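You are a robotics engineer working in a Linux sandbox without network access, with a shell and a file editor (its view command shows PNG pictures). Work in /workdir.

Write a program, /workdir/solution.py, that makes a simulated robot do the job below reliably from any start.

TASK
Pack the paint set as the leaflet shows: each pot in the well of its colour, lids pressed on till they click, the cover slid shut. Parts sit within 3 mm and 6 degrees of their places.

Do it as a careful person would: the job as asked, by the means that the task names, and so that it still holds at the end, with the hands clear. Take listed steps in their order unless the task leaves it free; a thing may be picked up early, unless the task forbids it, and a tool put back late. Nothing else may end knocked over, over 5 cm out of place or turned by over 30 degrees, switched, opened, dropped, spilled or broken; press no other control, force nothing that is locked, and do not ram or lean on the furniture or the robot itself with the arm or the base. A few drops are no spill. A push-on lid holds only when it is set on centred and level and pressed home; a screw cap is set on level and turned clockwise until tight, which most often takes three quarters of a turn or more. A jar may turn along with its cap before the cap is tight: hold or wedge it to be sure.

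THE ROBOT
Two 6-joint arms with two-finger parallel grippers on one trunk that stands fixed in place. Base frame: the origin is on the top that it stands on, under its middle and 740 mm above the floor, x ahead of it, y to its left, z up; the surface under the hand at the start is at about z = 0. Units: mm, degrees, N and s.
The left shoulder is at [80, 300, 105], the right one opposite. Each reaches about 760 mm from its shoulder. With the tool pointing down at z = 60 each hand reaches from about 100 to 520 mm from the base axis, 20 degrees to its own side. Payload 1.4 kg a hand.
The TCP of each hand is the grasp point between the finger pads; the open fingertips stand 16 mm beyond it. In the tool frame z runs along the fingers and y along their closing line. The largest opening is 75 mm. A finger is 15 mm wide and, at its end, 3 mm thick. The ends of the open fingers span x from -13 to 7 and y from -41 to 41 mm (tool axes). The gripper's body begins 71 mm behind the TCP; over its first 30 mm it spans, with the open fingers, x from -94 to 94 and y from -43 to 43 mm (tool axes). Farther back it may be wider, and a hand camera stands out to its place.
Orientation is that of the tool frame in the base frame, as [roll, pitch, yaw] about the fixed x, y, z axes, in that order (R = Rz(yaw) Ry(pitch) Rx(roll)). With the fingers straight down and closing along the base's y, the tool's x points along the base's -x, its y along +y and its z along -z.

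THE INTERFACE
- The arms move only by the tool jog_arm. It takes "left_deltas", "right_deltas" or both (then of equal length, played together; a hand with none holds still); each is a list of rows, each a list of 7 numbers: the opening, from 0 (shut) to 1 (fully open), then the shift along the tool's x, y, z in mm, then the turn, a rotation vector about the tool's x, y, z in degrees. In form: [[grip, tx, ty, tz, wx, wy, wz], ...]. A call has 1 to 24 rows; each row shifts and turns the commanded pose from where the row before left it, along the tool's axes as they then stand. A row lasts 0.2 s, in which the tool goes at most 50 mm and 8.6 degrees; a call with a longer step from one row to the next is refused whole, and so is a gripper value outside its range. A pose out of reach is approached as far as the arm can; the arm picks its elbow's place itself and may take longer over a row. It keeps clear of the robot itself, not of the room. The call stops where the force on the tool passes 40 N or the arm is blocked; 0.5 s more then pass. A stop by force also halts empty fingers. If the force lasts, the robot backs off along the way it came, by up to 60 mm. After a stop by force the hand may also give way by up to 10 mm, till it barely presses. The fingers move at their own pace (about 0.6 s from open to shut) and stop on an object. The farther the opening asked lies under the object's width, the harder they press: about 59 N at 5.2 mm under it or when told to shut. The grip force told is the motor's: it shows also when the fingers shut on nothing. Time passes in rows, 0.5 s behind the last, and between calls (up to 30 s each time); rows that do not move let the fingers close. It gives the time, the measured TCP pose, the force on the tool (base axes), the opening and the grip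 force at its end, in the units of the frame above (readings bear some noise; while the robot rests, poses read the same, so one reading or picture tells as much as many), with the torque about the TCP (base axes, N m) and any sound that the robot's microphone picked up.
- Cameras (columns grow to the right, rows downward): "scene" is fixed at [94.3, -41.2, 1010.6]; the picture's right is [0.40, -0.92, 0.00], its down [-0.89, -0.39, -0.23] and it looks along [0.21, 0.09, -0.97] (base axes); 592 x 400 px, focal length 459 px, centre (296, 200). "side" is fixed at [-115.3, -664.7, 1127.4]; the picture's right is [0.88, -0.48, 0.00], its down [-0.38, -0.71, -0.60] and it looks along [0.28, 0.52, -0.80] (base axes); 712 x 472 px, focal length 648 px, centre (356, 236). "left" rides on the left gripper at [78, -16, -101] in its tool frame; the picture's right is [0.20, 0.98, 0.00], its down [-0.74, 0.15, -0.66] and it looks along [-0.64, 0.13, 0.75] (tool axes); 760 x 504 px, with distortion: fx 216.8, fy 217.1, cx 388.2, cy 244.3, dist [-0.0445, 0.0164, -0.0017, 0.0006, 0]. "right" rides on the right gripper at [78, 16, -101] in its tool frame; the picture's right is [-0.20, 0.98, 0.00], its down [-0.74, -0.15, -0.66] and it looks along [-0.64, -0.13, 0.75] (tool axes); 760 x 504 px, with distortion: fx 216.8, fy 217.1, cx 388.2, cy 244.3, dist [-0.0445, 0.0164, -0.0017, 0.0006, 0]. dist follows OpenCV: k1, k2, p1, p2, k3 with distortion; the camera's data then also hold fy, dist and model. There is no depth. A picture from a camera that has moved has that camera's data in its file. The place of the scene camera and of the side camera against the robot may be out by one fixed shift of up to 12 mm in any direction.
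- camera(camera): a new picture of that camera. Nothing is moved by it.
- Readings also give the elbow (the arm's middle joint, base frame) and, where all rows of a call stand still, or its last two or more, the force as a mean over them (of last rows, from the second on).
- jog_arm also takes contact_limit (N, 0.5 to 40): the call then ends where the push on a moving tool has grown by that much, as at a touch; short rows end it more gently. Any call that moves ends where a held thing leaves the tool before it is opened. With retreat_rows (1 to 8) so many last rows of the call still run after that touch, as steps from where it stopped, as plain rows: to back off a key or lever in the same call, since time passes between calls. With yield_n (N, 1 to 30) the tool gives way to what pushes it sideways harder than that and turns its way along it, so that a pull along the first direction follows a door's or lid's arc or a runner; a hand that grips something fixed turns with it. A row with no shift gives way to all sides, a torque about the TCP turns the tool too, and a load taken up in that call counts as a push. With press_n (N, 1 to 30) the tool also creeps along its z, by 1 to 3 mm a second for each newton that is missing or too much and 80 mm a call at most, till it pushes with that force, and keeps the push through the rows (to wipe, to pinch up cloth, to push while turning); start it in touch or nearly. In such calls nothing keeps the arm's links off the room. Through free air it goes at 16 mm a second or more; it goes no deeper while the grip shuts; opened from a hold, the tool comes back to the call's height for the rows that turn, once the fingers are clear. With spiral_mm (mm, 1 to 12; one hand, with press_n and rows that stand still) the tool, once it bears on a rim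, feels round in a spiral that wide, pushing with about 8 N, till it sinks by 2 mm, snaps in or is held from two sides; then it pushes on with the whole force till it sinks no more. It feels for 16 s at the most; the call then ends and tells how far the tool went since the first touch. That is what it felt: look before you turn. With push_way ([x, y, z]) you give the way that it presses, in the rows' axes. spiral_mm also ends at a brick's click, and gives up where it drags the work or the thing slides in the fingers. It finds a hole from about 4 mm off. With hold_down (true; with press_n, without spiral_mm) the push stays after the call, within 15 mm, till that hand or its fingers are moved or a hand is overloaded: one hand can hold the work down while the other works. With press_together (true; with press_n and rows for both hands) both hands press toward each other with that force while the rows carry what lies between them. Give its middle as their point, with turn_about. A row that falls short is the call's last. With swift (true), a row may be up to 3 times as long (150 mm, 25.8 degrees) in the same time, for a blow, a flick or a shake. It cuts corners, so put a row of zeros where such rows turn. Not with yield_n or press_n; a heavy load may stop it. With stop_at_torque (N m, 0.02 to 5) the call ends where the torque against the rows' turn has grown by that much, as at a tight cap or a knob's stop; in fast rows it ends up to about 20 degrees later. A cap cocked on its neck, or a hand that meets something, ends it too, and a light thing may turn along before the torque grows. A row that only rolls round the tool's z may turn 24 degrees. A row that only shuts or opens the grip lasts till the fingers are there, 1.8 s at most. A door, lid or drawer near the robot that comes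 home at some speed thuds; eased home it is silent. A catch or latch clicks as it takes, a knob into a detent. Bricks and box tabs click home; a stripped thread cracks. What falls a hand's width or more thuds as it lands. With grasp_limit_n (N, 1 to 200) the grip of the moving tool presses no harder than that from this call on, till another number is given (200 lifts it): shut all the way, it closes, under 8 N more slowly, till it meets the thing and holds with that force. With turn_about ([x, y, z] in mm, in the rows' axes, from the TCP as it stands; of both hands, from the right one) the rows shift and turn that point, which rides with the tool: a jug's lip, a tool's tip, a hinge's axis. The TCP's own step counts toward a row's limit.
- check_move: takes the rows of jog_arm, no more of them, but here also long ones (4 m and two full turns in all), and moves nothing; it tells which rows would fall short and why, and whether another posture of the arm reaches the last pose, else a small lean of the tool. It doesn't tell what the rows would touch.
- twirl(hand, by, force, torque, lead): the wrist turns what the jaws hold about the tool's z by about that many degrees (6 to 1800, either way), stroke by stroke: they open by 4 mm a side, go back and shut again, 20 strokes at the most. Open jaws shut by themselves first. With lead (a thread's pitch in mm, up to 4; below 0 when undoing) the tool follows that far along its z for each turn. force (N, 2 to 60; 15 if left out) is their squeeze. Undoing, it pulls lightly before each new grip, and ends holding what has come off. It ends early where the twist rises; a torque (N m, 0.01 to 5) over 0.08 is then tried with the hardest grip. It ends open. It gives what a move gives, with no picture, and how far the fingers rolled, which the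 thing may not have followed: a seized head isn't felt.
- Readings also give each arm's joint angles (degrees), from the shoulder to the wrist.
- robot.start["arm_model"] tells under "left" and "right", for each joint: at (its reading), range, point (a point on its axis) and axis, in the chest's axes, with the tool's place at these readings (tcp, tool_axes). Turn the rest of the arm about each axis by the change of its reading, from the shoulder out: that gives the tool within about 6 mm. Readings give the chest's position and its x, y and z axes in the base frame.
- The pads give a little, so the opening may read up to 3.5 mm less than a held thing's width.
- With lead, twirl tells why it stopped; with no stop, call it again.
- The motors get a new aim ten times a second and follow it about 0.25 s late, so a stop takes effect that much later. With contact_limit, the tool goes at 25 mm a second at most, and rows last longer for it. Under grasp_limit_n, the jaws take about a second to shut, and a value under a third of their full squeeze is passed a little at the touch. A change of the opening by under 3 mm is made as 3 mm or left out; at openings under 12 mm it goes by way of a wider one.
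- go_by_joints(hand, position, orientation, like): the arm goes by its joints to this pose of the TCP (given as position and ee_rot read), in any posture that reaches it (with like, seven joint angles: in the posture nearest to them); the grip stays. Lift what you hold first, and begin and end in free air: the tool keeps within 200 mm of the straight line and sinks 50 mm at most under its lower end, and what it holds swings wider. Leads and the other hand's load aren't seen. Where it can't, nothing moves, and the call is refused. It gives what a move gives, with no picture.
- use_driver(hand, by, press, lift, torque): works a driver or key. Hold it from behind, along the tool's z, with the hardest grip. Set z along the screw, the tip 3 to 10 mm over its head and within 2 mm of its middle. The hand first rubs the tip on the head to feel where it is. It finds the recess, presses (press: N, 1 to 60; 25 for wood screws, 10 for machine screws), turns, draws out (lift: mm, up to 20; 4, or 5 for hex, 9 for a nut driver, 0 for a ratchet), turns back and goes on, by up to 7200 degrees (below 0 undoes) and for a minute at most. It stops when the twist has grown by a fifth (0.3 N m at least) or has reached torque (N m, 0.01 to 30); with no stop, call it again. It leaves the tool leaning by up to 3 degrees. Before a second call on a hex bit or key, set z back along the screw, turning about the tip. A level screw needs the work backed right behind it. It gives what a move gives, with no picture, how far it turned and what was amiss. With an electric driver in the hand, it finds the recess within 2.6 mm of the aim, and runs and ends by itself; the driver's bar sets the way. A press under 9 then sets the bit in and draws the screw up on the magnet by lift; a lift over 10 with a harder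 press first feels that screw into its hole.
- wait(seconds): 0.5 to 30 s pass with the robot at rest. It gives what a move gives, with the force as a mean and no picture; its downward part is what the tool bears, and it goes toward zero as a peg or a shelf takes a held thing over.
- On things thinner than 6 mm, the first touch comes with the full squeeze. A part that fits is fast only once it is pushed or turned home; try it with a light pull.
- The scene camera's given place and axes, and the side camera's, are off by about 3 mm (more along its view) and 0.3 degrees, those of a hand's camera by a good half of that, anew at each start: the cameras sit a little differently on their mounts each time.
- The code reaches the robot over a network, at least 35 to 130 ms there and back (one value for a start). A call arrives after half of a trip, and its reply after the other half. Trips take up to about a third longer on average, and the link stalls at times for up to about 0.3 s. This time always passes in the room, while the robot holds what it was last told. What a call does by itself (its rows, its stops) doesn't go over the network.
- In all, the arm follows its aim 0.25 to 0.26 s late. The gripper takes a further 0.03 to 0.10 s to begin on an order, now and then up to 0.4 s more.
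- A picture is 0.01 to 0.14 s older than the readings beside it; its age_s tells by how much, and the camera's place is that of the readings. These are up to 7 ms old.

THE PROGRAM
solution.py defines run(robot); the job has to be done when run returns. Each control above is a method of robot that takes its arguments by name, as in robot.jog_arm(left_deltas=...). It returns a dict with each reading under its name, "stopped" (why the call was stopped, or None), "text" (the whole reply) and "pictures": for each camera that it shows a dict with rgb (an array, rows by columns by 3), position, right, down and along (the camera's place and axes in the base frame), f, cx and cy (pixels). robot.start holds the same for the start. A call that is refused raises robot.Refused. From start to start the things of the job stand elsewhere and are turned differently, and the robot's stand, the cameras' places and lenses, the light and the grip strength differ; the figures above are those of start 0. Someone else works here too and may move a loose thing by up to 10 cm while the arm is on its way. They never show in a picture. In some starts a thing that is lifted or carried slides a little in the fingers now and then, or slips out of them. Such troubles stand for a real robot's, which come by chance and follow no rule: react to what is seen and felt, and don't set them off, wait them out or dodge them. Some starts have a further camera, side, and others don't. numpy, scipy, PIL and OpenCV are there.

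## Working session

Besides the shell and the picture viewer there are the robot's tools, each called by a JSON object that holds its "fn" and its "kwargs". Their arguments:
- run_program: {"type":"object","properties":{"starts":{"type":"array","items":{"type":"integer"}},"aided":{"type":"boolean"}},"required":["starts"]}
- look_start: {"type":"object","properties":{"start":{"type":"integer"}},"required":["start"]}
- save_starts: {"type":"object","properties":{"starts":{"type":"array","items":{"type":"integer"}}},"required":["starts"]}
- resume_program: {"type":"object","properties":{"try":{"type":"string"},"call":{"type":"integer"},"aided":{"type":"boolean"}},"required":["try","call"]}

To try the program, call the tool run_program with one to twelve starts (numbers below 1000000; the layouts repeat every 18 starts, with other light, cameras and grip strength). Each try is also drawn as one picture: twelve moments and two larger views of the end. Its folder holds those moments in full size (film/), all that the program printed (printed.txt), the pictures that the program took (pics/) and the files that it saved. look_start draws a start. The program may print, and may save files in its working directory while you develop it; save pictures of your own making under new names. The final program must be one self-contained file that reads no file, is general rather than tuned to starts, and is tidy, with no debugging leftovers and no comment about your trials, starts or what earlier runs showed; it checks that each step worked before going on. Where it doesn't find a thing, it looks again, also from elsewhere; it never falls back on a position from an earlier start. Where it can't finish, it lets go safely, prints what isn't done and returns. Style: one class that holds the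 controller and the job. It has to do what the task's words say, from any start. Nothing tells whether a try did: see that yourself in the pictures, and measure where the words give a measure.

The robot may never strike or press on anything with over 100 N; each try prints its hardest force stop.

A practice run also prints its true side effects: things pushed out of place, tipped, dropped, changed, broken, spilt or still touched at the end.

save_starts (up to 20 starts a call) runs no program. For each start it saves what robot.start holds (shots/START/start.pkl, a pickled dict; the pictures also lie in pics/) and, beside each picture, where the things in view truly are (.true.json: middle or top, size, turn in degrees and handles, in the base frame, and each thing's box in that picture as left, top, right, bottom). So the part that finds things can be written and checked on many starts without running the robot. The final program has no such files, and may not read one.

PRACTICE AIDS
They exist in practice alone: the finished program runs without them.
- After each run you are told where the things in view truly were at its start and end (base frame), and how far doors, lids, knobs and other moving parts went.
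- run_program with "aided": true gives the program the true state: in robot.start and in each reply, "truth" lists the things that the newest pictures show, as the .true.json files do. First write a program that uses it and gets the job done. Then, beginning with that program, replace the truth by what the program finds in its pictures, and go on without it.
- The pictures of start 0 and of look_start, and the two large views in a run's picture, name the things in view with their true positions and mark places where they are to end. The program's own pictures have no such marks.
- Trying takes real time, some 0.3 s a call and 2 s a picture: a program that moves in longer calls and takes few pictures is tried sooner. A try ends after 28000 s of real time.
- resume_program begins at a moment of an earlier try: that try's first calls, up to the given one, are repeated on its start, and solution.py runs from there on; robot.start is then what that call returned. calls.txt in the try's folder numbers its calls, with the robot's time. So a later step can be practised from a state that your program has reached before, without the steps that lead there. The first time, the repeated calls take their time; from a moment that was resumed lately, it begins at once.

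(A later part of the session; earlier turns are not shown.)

```bash
cd /workdir && wc -l src/*.py && sed -n 1,420p src/p4_robot.py
```

```text
    9 src/p0_head.py
  195 src/p1_geom.py
  235 src/p2_shapes.py
  219 src/p3_vision.py
  911 src/p4_robot.py
 1569 total


# ---------------------------------------------------------------- the things of the job

FRICTION = np.array([0.25, 0.8, 0.65, 0.5, 0.45, 0.5])  # degrees by which each joint trails its command
STIFFNESS = np.array([80, 80, 80, 10, 10, 10])  # N m with which each joint resists a radian
USUAL_OFFSETS, OFFSET_SPREAD = np.array([0, -0.75, 0.4, 0, 0, 0]), np.array([0.5, 0.4, 0.5, 3.0, 3.0, 3.0])
FULL_WIDTH = 75.0
CRUISE = 66.0  # height of a load's underside on its way
SLIDE = 168.0  # how far out of its home the cover is laid on the case
PALM = box((-62, 12), (-62, 62), (-95, -55), DARK)
FOOT = box((-37, 37), (-101, 101), (0, 58), OTHER)  # the room that an arm's foot claims; one can see through most of it
TIGHT = 0.25  # merit of a plan below which a better one is sought
LEANS = (-32, -24, -16, -8, 0, 6, 12, 18, 24, 30, 38)
LOOKOUTS = ((90, 90, 0), (15, 15, 0), (15, 15, 100), (15, 15, -100), (90, -70, 0), (-70, 90, 0),
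            (90, 90, 100), (90, 90, -100), (130, 130, 0), (-30, -30, 0))  # swings of the two arms, and their roll
DETOURS = [(height, dip, swing) for swing in (0, 20, 45) for height, dip in (
    (0, 0), (15, 0), (0, 50), (25, 50), (0, 120), (25, 120), (50, 0), (50, 200), (0, 300), (90, 300), (90, 0))]
SMALL = ("pot", "lid", "brush")
SURE = {"rack": 0.8, "case": 0.7, "cover": 0.85, "brush": 0.86, "pot": 0.72, "lid": 0.89, "divider": 0.8}


def thing_of(name, kind, shape, grips, squeeze, ways=(), asides=(0,)):
    """A grip is a point, a heading and a width. A way is a row of poses in the case that ends at the thing's home.

    A thing in a tight spot may be taken with the hand aside, so that one closing finger draws it over.
    """
    x, y, z, heading, width, aside, lean = np.reshape([(*g, a, n) for g in grips for a in asides for n in LEANS], (-1, 7)).T
    return Record(name=name, kind=kind, shape=shape, holds=hold_at(x, y, z, heading, lean), widths=width,
                  asides=at(0, aside), openings=width + np.maximum(22, 2 * np.abs(aside) + 7), squeeze=squeeze,
                  liking=(1 - np.abs(lean - 8) / 120) * (1 - np.abs(aside) / 36), ways=np.array(ways),
                  pose=None, holder=None, seat=None)


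def divider_of(name, shape, x, y, yaws, grips, twist):
    """A divider passes the lips of the case askew and is turned straight below them."""
    ways = [at(x, y, [CRUISE, 37, 37, FLOOR], yaw + side * twist * np.array([1, 1, 0, 0]))
            for yaw in yaws for side in (1, -1)]
    return thing_of(name, "divider", shape, grips, 200, ways)


def paint_set():
    """The parts in the leaflet's order."""
    long = divider_shape(87.6, [(x, 3.6) for x in SLOT_X], WOOD)
    short = divider_shape(57.55, [(BRUSH_Y, 7.5)], ORANGE)
    yaws = (0, 180, 15, -15, 165, 195)
    parts = [divider_of("long divider", long, 0, SLOT_Y, (0, 180), [(-12, 0, 17, 0, 4), (12, 0, 17, 180, 4)], 14)]
    parts += [divider_of(f"short divider {k + 1}", short, x, 0, (90,), [(4, 0, 17, 0, 4), (8, 0, 17, 180, 4)], 20)
              for k, x in enumerate(SLOT_X)]
    parts += [thing_of(f"{name} pot", "pot", pot_shape(colour), [(0, 0, 23, 0, 30)], 30,
                       [at(x, WELL_Y, [CRUISE, 16, WELL_FLOOR], yaw) for yaw in yaws])
              for x, (name, colour) in zip(WELL_X, PAINTS.items())]
    grips = [(x + shift, 0, 8, heading, 12) for x in (-21.5, 21.5) for shift, heading in ((1.5, 0), (0, 180))]
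    parts += [thing_of("brush", "brush", brush_shape(), grips, 30, [at(0, BRUSH_Y, [CRUISE, 36, 23])])]
    parts += [thing_of(f"lid of the {name} pot", "lid", lid_shape(), [(0, 0, 8.5, 0, 32)], 40,
                       [at(x, WELL_Y, [CRUISE, 38, WELL_FLOOR + 25], yaw) @ turn(1, [0, tilt, 0])
                        for yaw in yaws for tilt in (15, -15)], (0, 18, -18))
              for x, name in zip(WELL_X, PAINTS)]
    parts += [thing_of("cover", "cover", cover_shape(), [(0, 0, 13, 90, 12), (0, 0, 13, -90, 12)], 200,
                       [at(2 + np.array([SLIDE, SLIDE, -12, -5, 0]), 0, [CRUISE, SHELF, SHELF + 3, SHELF + 35, SHELF])])]
    return parts


def stances(thing, pose):
    """The poses of a thing that look the same as the given one."""
    return pose @ turn(2, np.arange(0, 360, thing.shape.period or 15))


def hover(tool, height):
    """Tool poses drawn back from a grip: a little straight up, and then along the fingers."""
    return raised(tool, 12) @ at(z=(height - 12) / tool[..., 2, 2])


# ---------------------------------------------------------------- the job

class Packer:
    """Controller of the two arms and the packing job."""

    def __init__(self, robot):
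        self.robot, self.reply, self.clicked = robot, robot.start, False
        self.arms = [Record(name=name, side=side, links=arm_links(robot.start, name), command=read_pose(robot.start, name),
                            lens=inv(read_pose(robot.start, name)) @ camera_pose(robot.start["pictures"][name]),
                            offsets=USUAL_OFFSETS, shift=np.zeros(3), trim=np.zeros(3), drift=1.0,
                            width=FULL_WIDTH, load=None, calibrated=False)
                     for side, name in enumerate(("left", "right"))]
        self.working, self.lost = None, True
        self.parts = paint_set()
        walls = [(0, side * 61.5, 41, heading, 7) for side in (-1, 1) for heading in (0, 180)]
        self.case = thing_of("case", "case", case_shape(), walls + [(-91.5, 0, 41, h, 7) for h in (-90, 90)], 200)
        self.rack = thing_of("rack", "rack", rack_shape(), [], 0)
        for k, divider in enumerate(self.parts[:4]):
            divider.holder, divider.seat = self.rack, at(0, -35 * k, 3)
        self.stand, self.bench = stand_solids([arm.links.base for arm in self.arms]), []
        self.feet = [moved(at(*arm.links.base), [FOOT])[0] for arm in self.arms]
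        self.scene_shift, self.sightings, self.failures, self.empty_places = np.eye(4), [], [], []

    # ------------------------------------------------------------ moving

    def angles(self, arm):
        """Joint angles as the motors read them, with the links' sag."""
        read = joint_angles(arm.links, read_pose(self.reply, arm.name))
        return read + sag(read)

    def tool(self, arm):
        """Where the tool truly is."""
        return at(*arm.shift) @ tool_pose(arm.links, self.angles(arm) + arm.offsets)

    def angles_for(self, arm, tools):
        return joint_angles(arm.links, at(*-arm.shift) @ tools) - arm.offsets

    def opening(self, arm):
        return self.reply[arm.name + "_grip_width"]

    def jog(self, arm, steps, **options):
        rows = [[arm.width / FULL_WIDTH, *map(float, step)] for step in steps]
        self.reply = self.robot.jog_arm(**{arm.name + "_deltas": rows}, **options)
        self.clicked |= any(word in str(self.reply.get("heard")) for word in ("snap", "click"))

    def set_fingers(self, arm, width, **options):
        arm.width = width
        self.jog(arm, [np.zeros(6)], **options)

    def settle(self, arm):
        """Gives an arm in free air its own place as an absolute command, from which later steps count."""
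        arm.command, arm.trim = read_pose(self.reply, arm.name), np.zeros(3)
        self.reply = self.robot.go_by_joints(
            hand=arm.name, position=arm.command[:3, 3].tolist(), like=self.reply[arm.name + "_joint angles"],
            orientation=Rotation.from_matrix(arm.command[:3, :3]).as_euler("xyz", degrees=True).tolist())

    def drive(self, arm, path):
        """Commands a row of joint angles."""
        path, steps = np.asarray(path), []
        for pose in tool_pose(arm.links, path - sag(path)):
            step = six_of(inv(arm.command) @ pose)
            count = int(max(np.linalg.norm(step[:3]) / 48, np.linalg.norm(step[3:]) / 8.3)) + 1
            marks = motion(np.outer(np.arange(count + 1) / count, step))
            steps += list(six_of(inv(marks[:-1]) @ marks[1:]))
            arm.command = pose
        for first in range(0, len(steps), 24):
            self.jog(arm, steps[first:first + 24])
            if self.reply["stopped"] or "out of reach" in self.reply["text"]:
                arm.command = read_pose(self.reply, arm.name)
                raise RuntimeError(f"the {arm.name} arm stopped short ({self.reply['stopped'] or 'out of reach'})")

    def follow(self, arm, poses, touching=False):
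        """Takes the tool through poses, leading each joint by its friction; misses in free air trim later moves."""
        path = self.angles_for(arm, at(*arm.trim) @ np.asarray(poses))
        within = room(arm.links, path) > -2
        if not within[len(path) // 3:].all():
            raise RuntimeError(f"a place is out of the {arm.name} arm's reach")
        path = path[within]
        steps = np.diff(np.vstack([self.angles(arm), path]), axis=0)
        arm.drift = min(1.0, arm.drift + np.abs(steps.sum(0)).max() / 30)
        self.drive(arm, path + FRICTION * np.clip(steps / 0.02, -1, 1))
        miss = (poses[-1] - self.tool(arm))[:3, 3]
        if not touching:
            if np.linalg.norm(miss) > 18:
                raise RuntimeError(f"something holds the {arm.name} arm back")
            arm.trim = np.clip(arm.trim + 0.4 * np.clip(miss, -4, 4), -5, 5)

    def glide(self, arm, *goals, pace=15.0, touching=False):
        """Goes straight from one tool pose to the next, about pace mm a row."""
        start, poses = self.tool(arm), []
        for goal in goals:
            step = six_of(inv(start) @ goal)
            count = int(max(np.linalg.norm(step[:3]) / pace, np.linalg.norm(step[3:]) / (0.35 * pace))) + 2
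            poses += list(start @ motion(np.outer(np.sin(np.arange(1, count + 1) / count * np.pi / 2), step)))
            start = goal
        self.follow(arm, poses, touching)

    def route(self, arm, goal):
        """Tool poses on a way to a goal that clears everything on the table."""
        start, solids = self.tool(arm), self.obstacles()
        centres, radii = hand_balls(arm.links, self.opening(arm) if arm.load else arm.width)
        if arm.load:
            points = apply(arm.in_hand, arm.load.shape.edges[::6, :3])
            centres, radii = np.vstack([centres, points]), np.append(radii, np.full(len(points), 2.0))
        best = (-6, None)
        for detour in DETOURS:
            poses = arc(arm.links, start, goal, np.linspace(0, 1, 41), *detour)
            angles = self.angles_for(arm, poses)
            margins = [(clearance(apply(poses, centres), solids, 60) - radii).min(1),
                       np.nan_to_num(body_gap(arm.links, angles)), 3 * room(arm.links, angles)]
            value = min(margin.min() - min(12, margin[0] - 1, margin[-1] - 1) for margin in margins)
            best = max(best, (value, poses), key=lambda entry: entry[0])
            if value >= 0:
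                break
        if best[1] is None:
            raise RuntimeError(f"the {arm.name} arm finds no free way")
        return best[1]

    def travel(self, arm, goal):
        poses, arm.drift = self.route(arm, goal), 1.0
        steps = six_of(inv(poses[:-1]) @ poses[1:])
        length, angle = np.linalg.norm(steps.reshape(-1, 2, 3), axis=2).sum(0)
        count = int(max(length / 26, angle / 5.2)) + 2
        marks = (1 - np.cos(np.arange(1, count + 1) / count * np.pi)) / 2 * len(steps)
        whole = np.minimum(marks.astype(int), len(steps) - 1)
        self.follow(arm, poses[whole] @ motion(steps[whole] * (marks - whole)[:, None]))

    def park(self, arm, outward=90, roll=0):
        """Draws an arm in and up, and then swings it to its own side; a roll turns its camera sideways."""
        side = np.sign(arm.links.base[1])
        for swivel, turned in ((max(-70, side * bearing(arm.links, self.tool(arm))), 0), (outward, roll)):
            goal = at(*arm.links.base, 0, side * swivel) @ hold_at(190, 0, 185, 0, 18) @ turn(2, side * turned)
            if np.linalg.norm(six_of(inv(self.tool(arm)) @ goal)) > 25:
                self.travel(arm, goal)

    def engage(self, arm):
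        """Makes an arm the one that works; the other one waits at its own side, with its elbow out of the way."""
        other = self.arms[1 - arm.side]
        if self.working is not arm:
            self.park(other)
            self.travel(other, at(*other.links.base, 0, 90 * np.sign(other.links.base[1])) @ hold_at(350, 0, 260, 0, 38))
        self.working = arm
        if not arm.calibrated:
            self.calibrate(arm)

    # ------------------------------------------------------------ what stands where

    def place_of(self, thing):
        if thing.holder:
            return None if thing.holder.pose is None else thing.holder.pose @ thing.seat
        return thing.pose

    def shape(self, thing):
        """A thing's shape with all that it holds."""
        return joined(thing.shape, [(part.shape, part.seat) for part in self.parts if part.holder is thing])

    def standing(self, *ignored):
        """The things that are known to stand on the table or in one another."""
        ignored = [thing for thing in [*ignored, *(arm.load for arm in self.arms)] if thing]
        return [t for t in [self.case, self.rack] + self.parts if self.place_of(t) is not None
                and not any(other is t or other is t.holder for other in ignored)]

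    def obstacles(self, *ignored):
        things = [solid for t in self.standing(*ignored) for solid in moved(self.place_of(t), t.shape.solids)]
        return self.stand + self.feet + self.bench + things

    def taken_room(self, *ignored):
        """Blocks within which no further thing can stand."""
        return self.stand + self.bench + [block_of(t.shape, t.pose) for t in self.standing(*ignored) if not t.holder]

    # ------------------------------------------------------------ looking

    def look(self, arm):
        picture = self.robot.camera(camera=arm.name)["pictures"][arm.name]
        tool = self.tool(arm)
        view = view_of(picture, tool @ arm.lens, moved(tool, finger_shape(self.opening(arm)).solids + [PALM]))
        view.tool, view.arm, view.angles, view.range = tool, arm, self.angles(arm), 420
        view.hiding = moved(tool @ arm.in_hand, arm.load.shape.solids) if arm.load else []
        view.drift, arm.drift = arm.drift, 0.2
        return view

    def look_from_above(self):
        picture = self.robot.camera(camera="scene")["pictures"]["scene"]
        view = view_of(picture, self.scene_shift @ camera_pose(picture))
        view.range = np.inf
        view.hiding = [solid for arm in self.arms for solid in arm_solids(joint_frames(arm.links, self.angles(arm)))]
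        return view

    def locate(self, views, thing, least):
        """Takes a thing's place from the first picture that shows it surely, or else from the best one."""
        shape, blockers, best = self.shape(thing), self.taken_room(thing), (least, None)
        shunned = self.empty_places * (least < SURE[thing.kind])
        if thing.kind == "lid":  # cameras disagree on where a lid is, and in a glare a pot's top looks white too
            shunned += [t.pose for t in self.standing(thing) if not t.shape.period and not t.holder]
        blockers += [moved(pose, [drum(44, 0, 9, OTHER)])[0] for pose in shunned]
        for view in views:
            near = lambda points: np.linalg.norm(points - view.eye, axis=1) < view.range
            for score, pose in find(view, shape, blockers + view.hiding, near):
                if view.range < np.inf and not shape.period:
                    score = 0.08 + (score + fit_edges(view, shape, pose, spread_of(4, 4, 6, 2, 2, 0), blockers).share) / 2
                best = max(best, (score, pose), key=lambda entry: entry[0])
            if best[0] > SURE[thing.kind]:
                if thing.kind in ("rack", "case", "cover"):
                    best = 1, fit_edges(view, shape, best[1], spread_of(3, 3, 3, 0.2, 0.2, 2), view.hiding).pose
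                break
        thing.pose = None if best[1] is None else levelled(best[1])
        return best[1] is not None

    def furnish(self, view):
        """Places the fixtures by the rack, and finds the leaflet that leans somewhere behind it."""
        shape, spread = leaflet_shape(), spread_of(12, 16, 4, 0.3, 0.5, 2)
        fits = [fit_edges(view, shape, self.rack.pose @ at(x, y), spread, view.hiding)
                for x, y in grid(range(190, 291, 25), range(-350, -130, 35))]
        leaflet = levelled(max(fits, key=lambda fit: fit.score).pose) @ at(-4)
        self.bench = moved(self.rack.pose, bench_solids()) + moved(leaflet, shape.solids)

    def survey(self):
        """Finds the things on the table, with the arms swung aside in turn; their cameras fill in what stays hidden."""
        loose = sorted((part for part in self.parts if not part.holder), key=lambda part: part.kind != "cover")
        missing = [self.rack] * (self.rack.pose is None) + [self.case] + loose
        overviews, close_views = [], []
        for *swings, roll in LOOKOUTS:
            for arm in sorted(self.arms, key=lambda arm: -swings[arm.side]):
                self.park(arm, swings[arm.side], roll)
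            if not overviews:
                for thing in missing:
                    thing.pose = None
            overviews.append(self.look_from_above())
            for fresh in ([], self.arms):
                close_views += [self.look(arm) for arm in fresh if missing]
                while missing and self.locate(overviews + close_views, missing[0], SURE[missing[0].kind]):
                    if missing.pop(0) is self.rack:
                        self.furnish(overviews[0])
            if not missing:
                break
        for thing in missing:
            if self.locate(overviews + close_views, thing, 0.62) and thing is self.rack:
                self.furnish(overviews[0])
        for arm in self.arms:
            self.park(arm)
        self.working = None

    def spot(self, view, thing, error, least=0.55):
        """Measures a thing that stands within about error mm of where it is believed, and tells if it is there."""
        shape, prior, slant = self.shape(thing), thing.pose, 0.7 * view.drift if view.arm.calibrated else 3.0
        spread = spread_of(error, error, min(error, 6 * slant), slant, slant, 0.3 * error * bool(shape.period))
        if thing.kind in SMALL:
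            prior, spread[2, 2] = levelled(prior, prior[2, 3]), (3 * view.drift) ** 2
        blockers = view.hiding + [solid for solid in self.obstacles(thing) if solid.colour != OTHER]
        starts = [None] + ([fit_colours(view, shape, prior, spread, blockers)[0]] if error > 4 else [])
        fit = max((fit_edges(view, shape, prior, spread, blockers, start) for start in starts), key=lambda f: f.score)
        if thing is self.case:
            clear = fit.count > 120 and fit.share > 0.65
        else:
            clear = fit.share > np.interp(fit.count, (15, 35), (0.95, least))
        if not clear:
            return False
        thing.pose = fit.pose
        if thing.kind in ("case", "cover", "rack") and np.trace(fit.spread[3:, 3:]) < 0.1:
            self.sightings.append(Record(arm=view.arm, thing=thing.name, angles=view.angles, seen=inv(view.tool) @ fit.pose))
        return True

    def seek(self, view, thing, error):
        """Measures a thing, and searches round its place if it has been moved."""
        if self.spot(view, thing, error):
            return True
        before, blockers = thing.pose, view.hiding + self.taken_room(thing)
        near = lambda points: np.linalg.norm(points[:, :2] - before[:2, 3], axis=1) < 140
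        for score, thing.pose in find(view, self.shape(thing), blockers, near):
            if score > 0.6 and self.spot(view, thing, 8, 0.73):
                return True
        thing.pose = before
        return False

    def measure(self, view, thing, error):
        """Measures a thing that has to be in the picture, and tells how many mm its ends lie from where they were."""
        before = thing.pose
        if not self.seek(view, thing, error):
            self.lost = True
            self.empty_places.append(before)
            raise RuntimeError(f"the {thing.name} is not where it was")
        ends = [thing.shape.low, thing.shape.high]
        after = min(stances(thing, thing.pose), key=lambda pose: abs(wrap(yaw_of(pose) - yaw_of(before))))
        return np.linalg.norm((apply(after, ends) - apply(before, ends))[:, :2], axis=1).max()

    def calibrate_camera(self, arm):
        """Finds where the hand's camera truly sits from how it sees the fingers."""
        pose, spread = np.eye(4), spread_of(1.6, 1.6, 2.0, 0.05, 0.05, 0.05)
        for width in (50.0, FULL_WIDTH):
            self.set_fingers(arm, width)
            picture = self.robot.camera(camera=arm.name)["pictures"][arm.name]
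            view = view_of(picture, inv(read_pose(self.reply, arm.name)) @ camera_pose(picture))
            fit = fit_edges(view, finger_shape(self.opening(arm)), pose, spread)
            pose, spread = fit.pose, fit.spread
        arm.lens = inv(pose) @ view.pose

    def calibrate_joints(self, arm):
        """Finds the joints' offsets from an arm's sightings: things stand level on the table and seldom move.

        However far off its joints are, the arm has been set up to read the tool's place nearly right at its start.
        """
        sightings = [s for s in self.sightings if s.arm is arm]
        angles, seen = np.array([s.angles for s in sightings]), np.array([s.seen for s in sightings])
        start = joint_angles(arm.links, read_pose(self.robot.start, arm.name))

        def placed(errors):
            arm.offsets = USUAL_OFFSETS + errors[:6] * OFFSET_SPREAD
            usual, found = tool_pose(arm.links, start + [USUAL_OFFSETS, arm.offsets])[:, :3, 3]
            arm.shift = usual - found + (0, 0, 3 * errors[6])
            return at(*arm.shift) @ tool_pose(arm.links, angles + arm.offsets) @ seen

        def misfit(errors):
            poses = placed(errors)
            steps = six_of(inv(poses[:-1]) @ poses[1:])[:, [0, 1, 5]] / (1.5, 1.5, 0.35)
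            level = np.column_stack([poses[:, 2, 3], np.degrees(poses[:, :2, 2]) / 0.3])
            return np.concatenate([steps.ravel(), level.ravel(), errors])

        errors = np.zeros(7)
        for loss in ("soft_l1", "cauchy"):
            errors = least_squares(misfit, errors, loss=loss, f_scale=1.5).x
        self.case.pose = levelled(placed(errors)[-1])

    def calibrate(self, arm):
        """Looks at the case from several postures to learn how the arm's readings are off."""
        self.calibrate_camera(arm)
        for short, heading, lean, height in ((230, 0, 30, 150), (110, 45, 15, 130), (20, 85, 10, 115), (0, 0, 30, 130),
                                             (20, -85, 10, 115), (110, -45, 15, 130), (70, 0, 0, 115)):
            distance = np.linalg.norm(self.case.pose[:2, 3] - arm.links.base)
            goals = at(*arm.links.base, 0, bearing(arm.links, self.case.pose)) @ hold_at(
                np.clip(distance - short, 150, 350 + 3 * lean) + np.array([0, 30, -30, 60, -60]), 0, height, heading, lean)
            easy = self.ease(arm, goals[:, None], FULL_WIDTH + 30, self.obstacles()) > 0.2
            if easy.any():
                self.travel(arm, goals[easy][0])
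                self.case.pose = levelled(self.case.pose)
                self.seek(self.look(arm), self.case, 14)
        if sum(s.arm is arm for s in self.sightings) < 3:
            self.lost = True
            raise RuntimeError(f"the {arm.name} hand's camera does not find the case")
        self.calibrate_joints(arm)
        arm.calibrated = True

    def align_overview(self):
        """Shifts the fixed camera and all that it has found so that it sees the case where the hand does."""
        self.park(self.working)
        by_hand = self.case.pose
        if self.locate([self.look_from_above()], self.case, SURE["case"]) and gap(self.case.pose, by_hand) < 35:
            self.scene_shift = at(*(by_hand - self.case.pose)[:2, 3])
```

```bash
cd /workdir && sed -n 420,680p src/p4_robot.py
```

```text
            self.scene_shift = at(*(by_hand - self.case.pose)[:2, 3])
            self.bench = moved(self.scene_shift, self.bench)
            for thing in self.standing():
                thing.pose = None if thing.holder else self.scene_shift @ thing.pose
        else:
            self.case.pose = by_hand

    # ------------------------------------------------------------ planning

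    def ease(self, arm, tools, widths, solids):
        """How easily an arm goes through rows of tool poses among solids: 1 is at ease, 0.1 tight and 0 impossible."""
        grade = lambda margin, *marks: np.interp(margin, marks, (0, 0.01, 0.1, 1))
        angles = self.angles_for(arm, tools)
        ease = grade(room(arm.links, angles).min(-1), 0, 2, 5, 20)
        fit = ease > 0
        if fit.any():
            centres, radii = hand_balls(arm.links, np.broadcast_to(widths, fit.shape)[fit, None])
            free = (clearance(apply(tools[fit], centres), solids, 55) - radii - 0.08 * radii * (radii > 15)).min((1, 2))
            apart = body_gap(arm.links, angles[fit]).min(1)
            ease[fit] = np.min([ease[fit], grade(free, -7, -4, 0.5, 4.5), grade(apart, -6, 0, 5, 18)], 0)
        return ease

    def merits(self, arm, thing, tools, loads, widths, solids, wanted=7.0):
        """Ease of handling a thing, for each way and hold; at the poses in loads the thing itself needs room."""
        merits = self.ease(arm, tools, widths, solids)
        fit = merits > 0
        if fit.any():
            free = clearance(apply(loads[fit], thing.shape.edges[::6, :3]), solids, 15).min((1, 2))
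            merits[fit] = np.minimum(merits[fit], np.clip(1 + (free - wanted) / 5, 0, 1))
        return merits

    def table_merits(self, thing, pose):
        """Merits of taking a thing from a pose or leaving it there, for each arm, stance and hold."""
        grips = stances(thing, pose)[:, None] @ thing.holds @ thing.asides
        tools, solids = np.stack([hover(grips, CRUISE), hover(grips, 44), grips], 2), self.obstacles(thing, thing.holder)
        loads = tools[:, :, :2] @ inv(thing.holds)[:, None]
        wanted = clearance(apply(pose, thing.shape.edges[::6, :3]), solids, 7.0).min()
        merits = np.array([self.merits(arm, thing, tools, loads, thing.openings, solids, wanted)
                           * (1 - np.abs(wrap(yaw_of(grips @ DOWN) - bearing(arm.links, pose))) / 900) for arm in self.arms])
        eyes = np.array([hover(grips, 12) @ arm.lens for arm in self.arms])[merits > 0, :3, 3]
        merits[merits > 0] *= 0.4 ** sum(hidden(pose[:3, 3] + (0, 0, z), eyes, solids) for z in (7, -6))
        return merits

    def case_merits(self, part, pose, solids, holds):
        """Merits of bringing a part home in the case at a pose, for each arm, way and hold."""
        tools = levelled(pose) @ part.ways[:, None] @ holds[:, None]
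        loads = tools[:, :, :1] @ inv(holds)[:, None]
        merits = np.array([self.merits(arm, part, tools, loads, part.widths[0] + 7, solids) for arm in self.arms])
        free = clearance(apply(levelled(pose) @ part.ways, part.shape.edges[::6, :3]), self.feet, 20).min((1, 2))
        return np.minimum(merits, np.clip((free[:, None] - 6) / 14, 0, 1))

    def best_plan(self, thing, takes, puts):
        """Chooses the arm and the hold from their merits at both ends, and shuns those that have failed."""
        values = np.minimum(takes.max(1), puts.max(1)) * thing.liking
        for arm, row in zip(self.arms, values):
            row *= 1 if arm is self.working else 0.9
            for failed in self.failures:
                if failed.arm is arm and failed.thing is thing:
                    row *= np.interp(np.abs(np.arange(len(row)) - failed.hold), (0, 2), (0.6, 1))
        side, hold = np.unravel_index(values.argmax(), values.shape)
        return Record(thing=thing, value=values.max(), arm=self.arms[side], hold=hold, goal=None,
                      stance=takes[side, :, hold].argmax(), way=puts[side, :, hold].argmax())

    def free_places(self, thing, centre, movable=()):
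        """Poses on the table with room for a thing: first those near centre, with few of the movable things in the way."""
        step = 25 if thing is self.case else 35
        poses = at(*grid(range(60, 500, step), range(-750, 450, step), [0], range(0, thing.shape.period or 1, 15)).T)
        crowded = lambda blocks: clearance(apply(poses, footprint(thing.shape)), blocks, 25).min(1) < 18
        poses = poses[~crowded(self.taken_room(thing, *movable))]
        cost = gap(poses, centre) + np.abs(wrap(yaw_of(poses) - yaw_of(centre))) * (thing is self.case)
        return poses[np.argsort(cost + sum(150 * crowded([block_of(t.shape, t.pose)]) for t in movable))]

    def plan_shift(self, thing, places, use):
        """A plan to set a thing down at one of some places; use rates a place, and may stop at a given lower bound."""
        takes = self.table_merits(thing, levelled(thing.pose))
        best, most = self.best_plan(thing, takes, 0 * takes), self.best_plan(thing, takes, takes).value
        for pose in places:
            if best.value >= 0.85 * min(0.75, most):
                break
            plan = self.best_plan(thing, takes, self.table_merits(thing, pose))
            if plan.value > best.value:
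                plan.value, plan.goal = min(plan.value, use(pose, best.value)), stances(thing, pose)[plan.way]
                best = max(best, plan, key=lambda entry: entry.value)
        return best

    def plan_part(self, part):
        """A plan to bring a part home, or else to a place from where that can be done."""
        puts = self.case_merits(part, self.case.pose, self.obstacles(part), part.holds)
        direct = lambda pose: self.best_plan(part, self.table_merits(part, pose), puts)
        plan = direct(levelled(self.place_of(part), part.seat[2, 3] if part.holder else 0))
        if plan.value < TIGHT and part.kind != "divider" and puts.max() > 1.5 * plan.value:
            relay = self.plan_shift(part, self.free_places(part, (part.pose + self.case.pose) / 2)[:1000], lambda pose, _: direct(pose).value)
            return relay if relay.value > 1.5 * plan.value else plan
        return plan

    def access(self, part, thing, pose):
        """How well a part can be taken with another thing at a pose, as a share of how well it can without."""
        stood, values = thing.pose, []
        for thing.pose in (pose, None):
            values.append(self.table_merits(part, self.place_of(part)).max() + 1e-3)
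        thing.pose = stood
        return min(1.0, values[0] / values[1])

    def plan_room(self, part, value):
        """If a small neighbour keeps the hands from a part: a plan to move it away that beats a value."""
        for thing in self.standing(part):
            if thing.kind in SMALL and not thing.holder and self.access(part, thing, thing.pose) < 0.4:
                plan = self.plan_shift(thing, self.free_places(thing, thing.pose)[:300],
                                       lambda pose, _: self.access(part, thing, pose))
                if plan.value > 1.5 * value:
                    return plan
        return None

    def plan_case(self, parts):
        """If some of the parts cannot be brought home: a plan to move the case, or a thing that is in its way."""
        loose = [part for part in self.standing() if not part.holder and part.kind not in ("case", "rack")]
        fixed, order = self.obstacles(self.case, *loose), list(parts)
        takes = {part.name: self.table_merits(part, self.place_of(part)) for part in parts if part.holder}

        def use(pose, bound):
            least, solids = 1.0, fixed + moved(pose, self.case.shape.solids)
            for part in order:
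                puts = self.case_merits(part, pose, solids, part.holds)
                least = min(least, self.best_plan(part, takes.get(part.name, puts), puts).value)
                if least <= bound:
                    order.sort(key=lambda other: other is not part)
                    return least
            return min(least, self.access(parts[0], self.case, pose))

        now = use(levelled(self.case.pose), 0.0)
        if now >= TIGHT:
            return None
        movable = [part for part in loose if part.kind in SMALL]
        plan = self.plan_shift(self.case, self.free_places(self.case, self.case.pose, movable)[:1000], use)
        if plan.value <= 1.5 * now:
            return None
        apart = lambda t, pose: clearance(apply(plan.goal, footprint(self.case.shape)), [block_of(t.shape, pose)]).min()
        for thing in movable:
            if apart(thing, thing.pose) < 17:
                return self.plan_shift(thing, self.free_places(thing, thing.pose), lambda pose, _: apart(thing, pose) > 35)
        return plan

    # ------------------------------------------------------------ handling

    def pick(self, plan):
        """Takes a thing up; gives False if it turns out to stand elsewhere than the plan supposed."""
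        arm, thing = plan.arm, plan.thing
        hold, measured = thing.holds[plan.hold] @ thing.asides[plan.hold], thing.holder or thing
        if thing.holder:
            thing.seat = stances(thing, thing.seat)[plan.stance]
        else:
            thing.pose = stances(thing, levelled(thing.pose))[plan.stance]
        arm.width, heading = thing.openings[plan.hold], yaw_of(self.place_of(thing))
        self.travel(arm, hover(self.place_of(thing) @ hold, CRUISE))
        if self.measure(self.look(arm), measured, 10) > 16:
            return False
        if not thing.holder:
            thing.pose = min(stances(thing, thing.pose), key=lambda pose: abs(wrap(yaw_of(pose) - heading)))
        self.glide(arm, hover(self.place_of(thing) @ hold, 12))
        before = self.place_of(thing)
        if not self.seek(self.look(arm), measured, 2.5):
            raise RuntimeError(f"the {thing.name} cannot be seen between the fingers")
        if gap(self.place_of(thing), before) > 7:
            self.glide(arm, hover(self.tool(arm), CRUISE - 12))
            return False
        self.glide(arm, self.place_of(thing) @ hold, pace=6, touching=True)
        offset = inv(self.tool(arm)) @ self.place_of(thing) @ hold
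        self.set_fingers(arm, 0, grasp_limit_n=thing.squeeze)
        arm.load, arm.hold, thing.holder, thing.pose = thing, plan.hold, None, self.place_of(thing)
        arm.in_hand = arm.taken = arm.slid = motion(six_of(offset) * (1, 0, 1, 0, 1, 0)) @ inv(thing.holds[plan.hold])
        self.check_hold(arm)
        self.glide(arm, hover(self.tool(arm), 12), hover(self.tool(arm), CRUISE), pace=18)
        self.check_hold(arm)
        self.watch_load(self.look(arm))
        return True

    def holds(self, arm):
        return bool(arm.load) and -4 < self.opening(arm) - arm.load.widths[arm.hold] < 3 and self.opening(arm) > 1.5

    def check_hold(self, arm):
        if not self.holds(arm):
            raise RuntimeError(f"the {arm.load.name} is not in the fingers")

    def watch_load(self, view, blockers=()):
        """Measures how the load sits in the fingers: as it was taken, unless it clearly has slid or slides anew."""
        arm, fits = view.arm, []
        for seat, shift, swing, doubt in ((arm.taken, 0.6, 0.25, 0), (arm.slid, 0.6, 0.25, 8), (arm.slid, 3, 4, 21), (arm.slid, 6, 12, 30)):
            spread = spread_at(seat, spread_of(shift, 0.4, shift, 0.3, swing, 0.25))
            fit = fit_edges(view, self.shape(arm.load), view.tool @ seat, spread, blockers)
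            fits.append((fit.score - doubt, inv(view.tool) @ fit.pose, shift > 1))
        _, arm.in_hand, anew = max(fits, key=lambda entry: entry[0])
        if anew:
            arm.slid = arm.in_hand

    def watch(self, arm, error=3):
        """Measures the case and the load in one picture, and tells how far the case lay from where it was believed."""
        self.check_hold(arm)
        view = self.look(arm)
        shift = self.measure(view, self.case, error)
        self.watch_load(view, moved(self.case.pose, self.shape(self.case).solids))
        return shift

    def aim(self, arm, place):
        """The tool pose that has the load at a pose in the case."""
        return self.case.pose @ place @ inv(arm.in_hand)

    def miss(self, arm, place):
        """How the load stands against a pose in the case, in mm and degrees."""
        return six_of(inv(self.aim(arm, place) @ arm.in_hand) @ self.tool(arm) @ arm.in_hand)

    def bring(self, arm, *places, pace=15.0):
        """Moves the load through poses in the case, in free air, and looks."""
        self.glide(arm, *self.aim(arm, np.array(places)), pace=pace)
        return self.watch(arm)

    def push(self, arm, *places, pace=4.0):
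        """Aims the load at poses in the case; the soft arm turns what it cannot go into a light push."""
        self.glide(arm, *self.aim(arm, np.array(places)), pace=pace, touching=True)

    def press(self, arm, place, newtons):
        """Presses the load straight down at a pose in the case, leading each joint by the torque that it has to give."""
        angles = self.angles_for(arm, at(*arm.trim) @ self.aim(arm, place))
        heights = (tool_pose(arm.links, angles + np.eye(7, 6, -1) * 0.01) @ arm.in_hand)[:, 2, 3] / 1000
        lead = np.degrees(newtons * (heights[0] - heights[1:]) / np.radians(0.01) / STIFFNESS)
        lead += np.clip(lead, -FRICTION, FRICTION)
        self.drive(arm, [angles + 0.85 * lead, angles + lead])

    def wiggle(self, arm, place, along, across, twist):
        phase, size = np.arange(1, 25) * np.pi / 3, np.interp(np.arange(24), (0, 8, 14, 23), (0.3, 1, 1, 0))
        ways = at(along * size * np.cos(phase), across * size * np.sin(phase), 0, twist * size * np.sin(1.25 * phase + 1))
        self.follow(arm, self.aim(arm, place @ ways), touching=True)

    def is_home(self, arm, home):
        self.watch(arm)
        miss = np.abs(self.miss(arm, home))
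        return miss[2] < 2.5 and miss[:2].max() < 3.5 and miss[3:5].max() < 4

    def loosen(self, arm):
        """Takes the push off the arm and opens the fingers a little."""
        self.drive(arm, [self.angles(arm)])
        self.set_fingers(arm, max(12, self.opening(arm) + 8))

    def release(self, arm, seat=None):
        """Leaves the load on the table, or at a seat in the case, and draws back."""
        self.loosen(arm)
        thing, arm.load = arm.load, None
        thing.pose = self.tool(arm) @ arm.in_hand
        if seat is not None:
            thing.holder, thing.seat = self.case, seat
        self.glide(arm, (hover if seat is None else raised)(self.tool(arm), max(CRUISE - thing.pose[2, 3], 35)))

    def set_down(self, arm, goal):
        """Stands the load on the table."""
        thing, tool = arm.load, goal @ inv(arm.in_hand)
        self.travel(arm, hover(tool, CRUISE))
        self.check_hold(arm)
        self.glide(arm, hover(tool, 12), touching=True)
        self.glide(arm, raised(tool, -7), pace=4, touching=True)
        self.release(arm)
        thing.pose = levelled(thing.pose)
```

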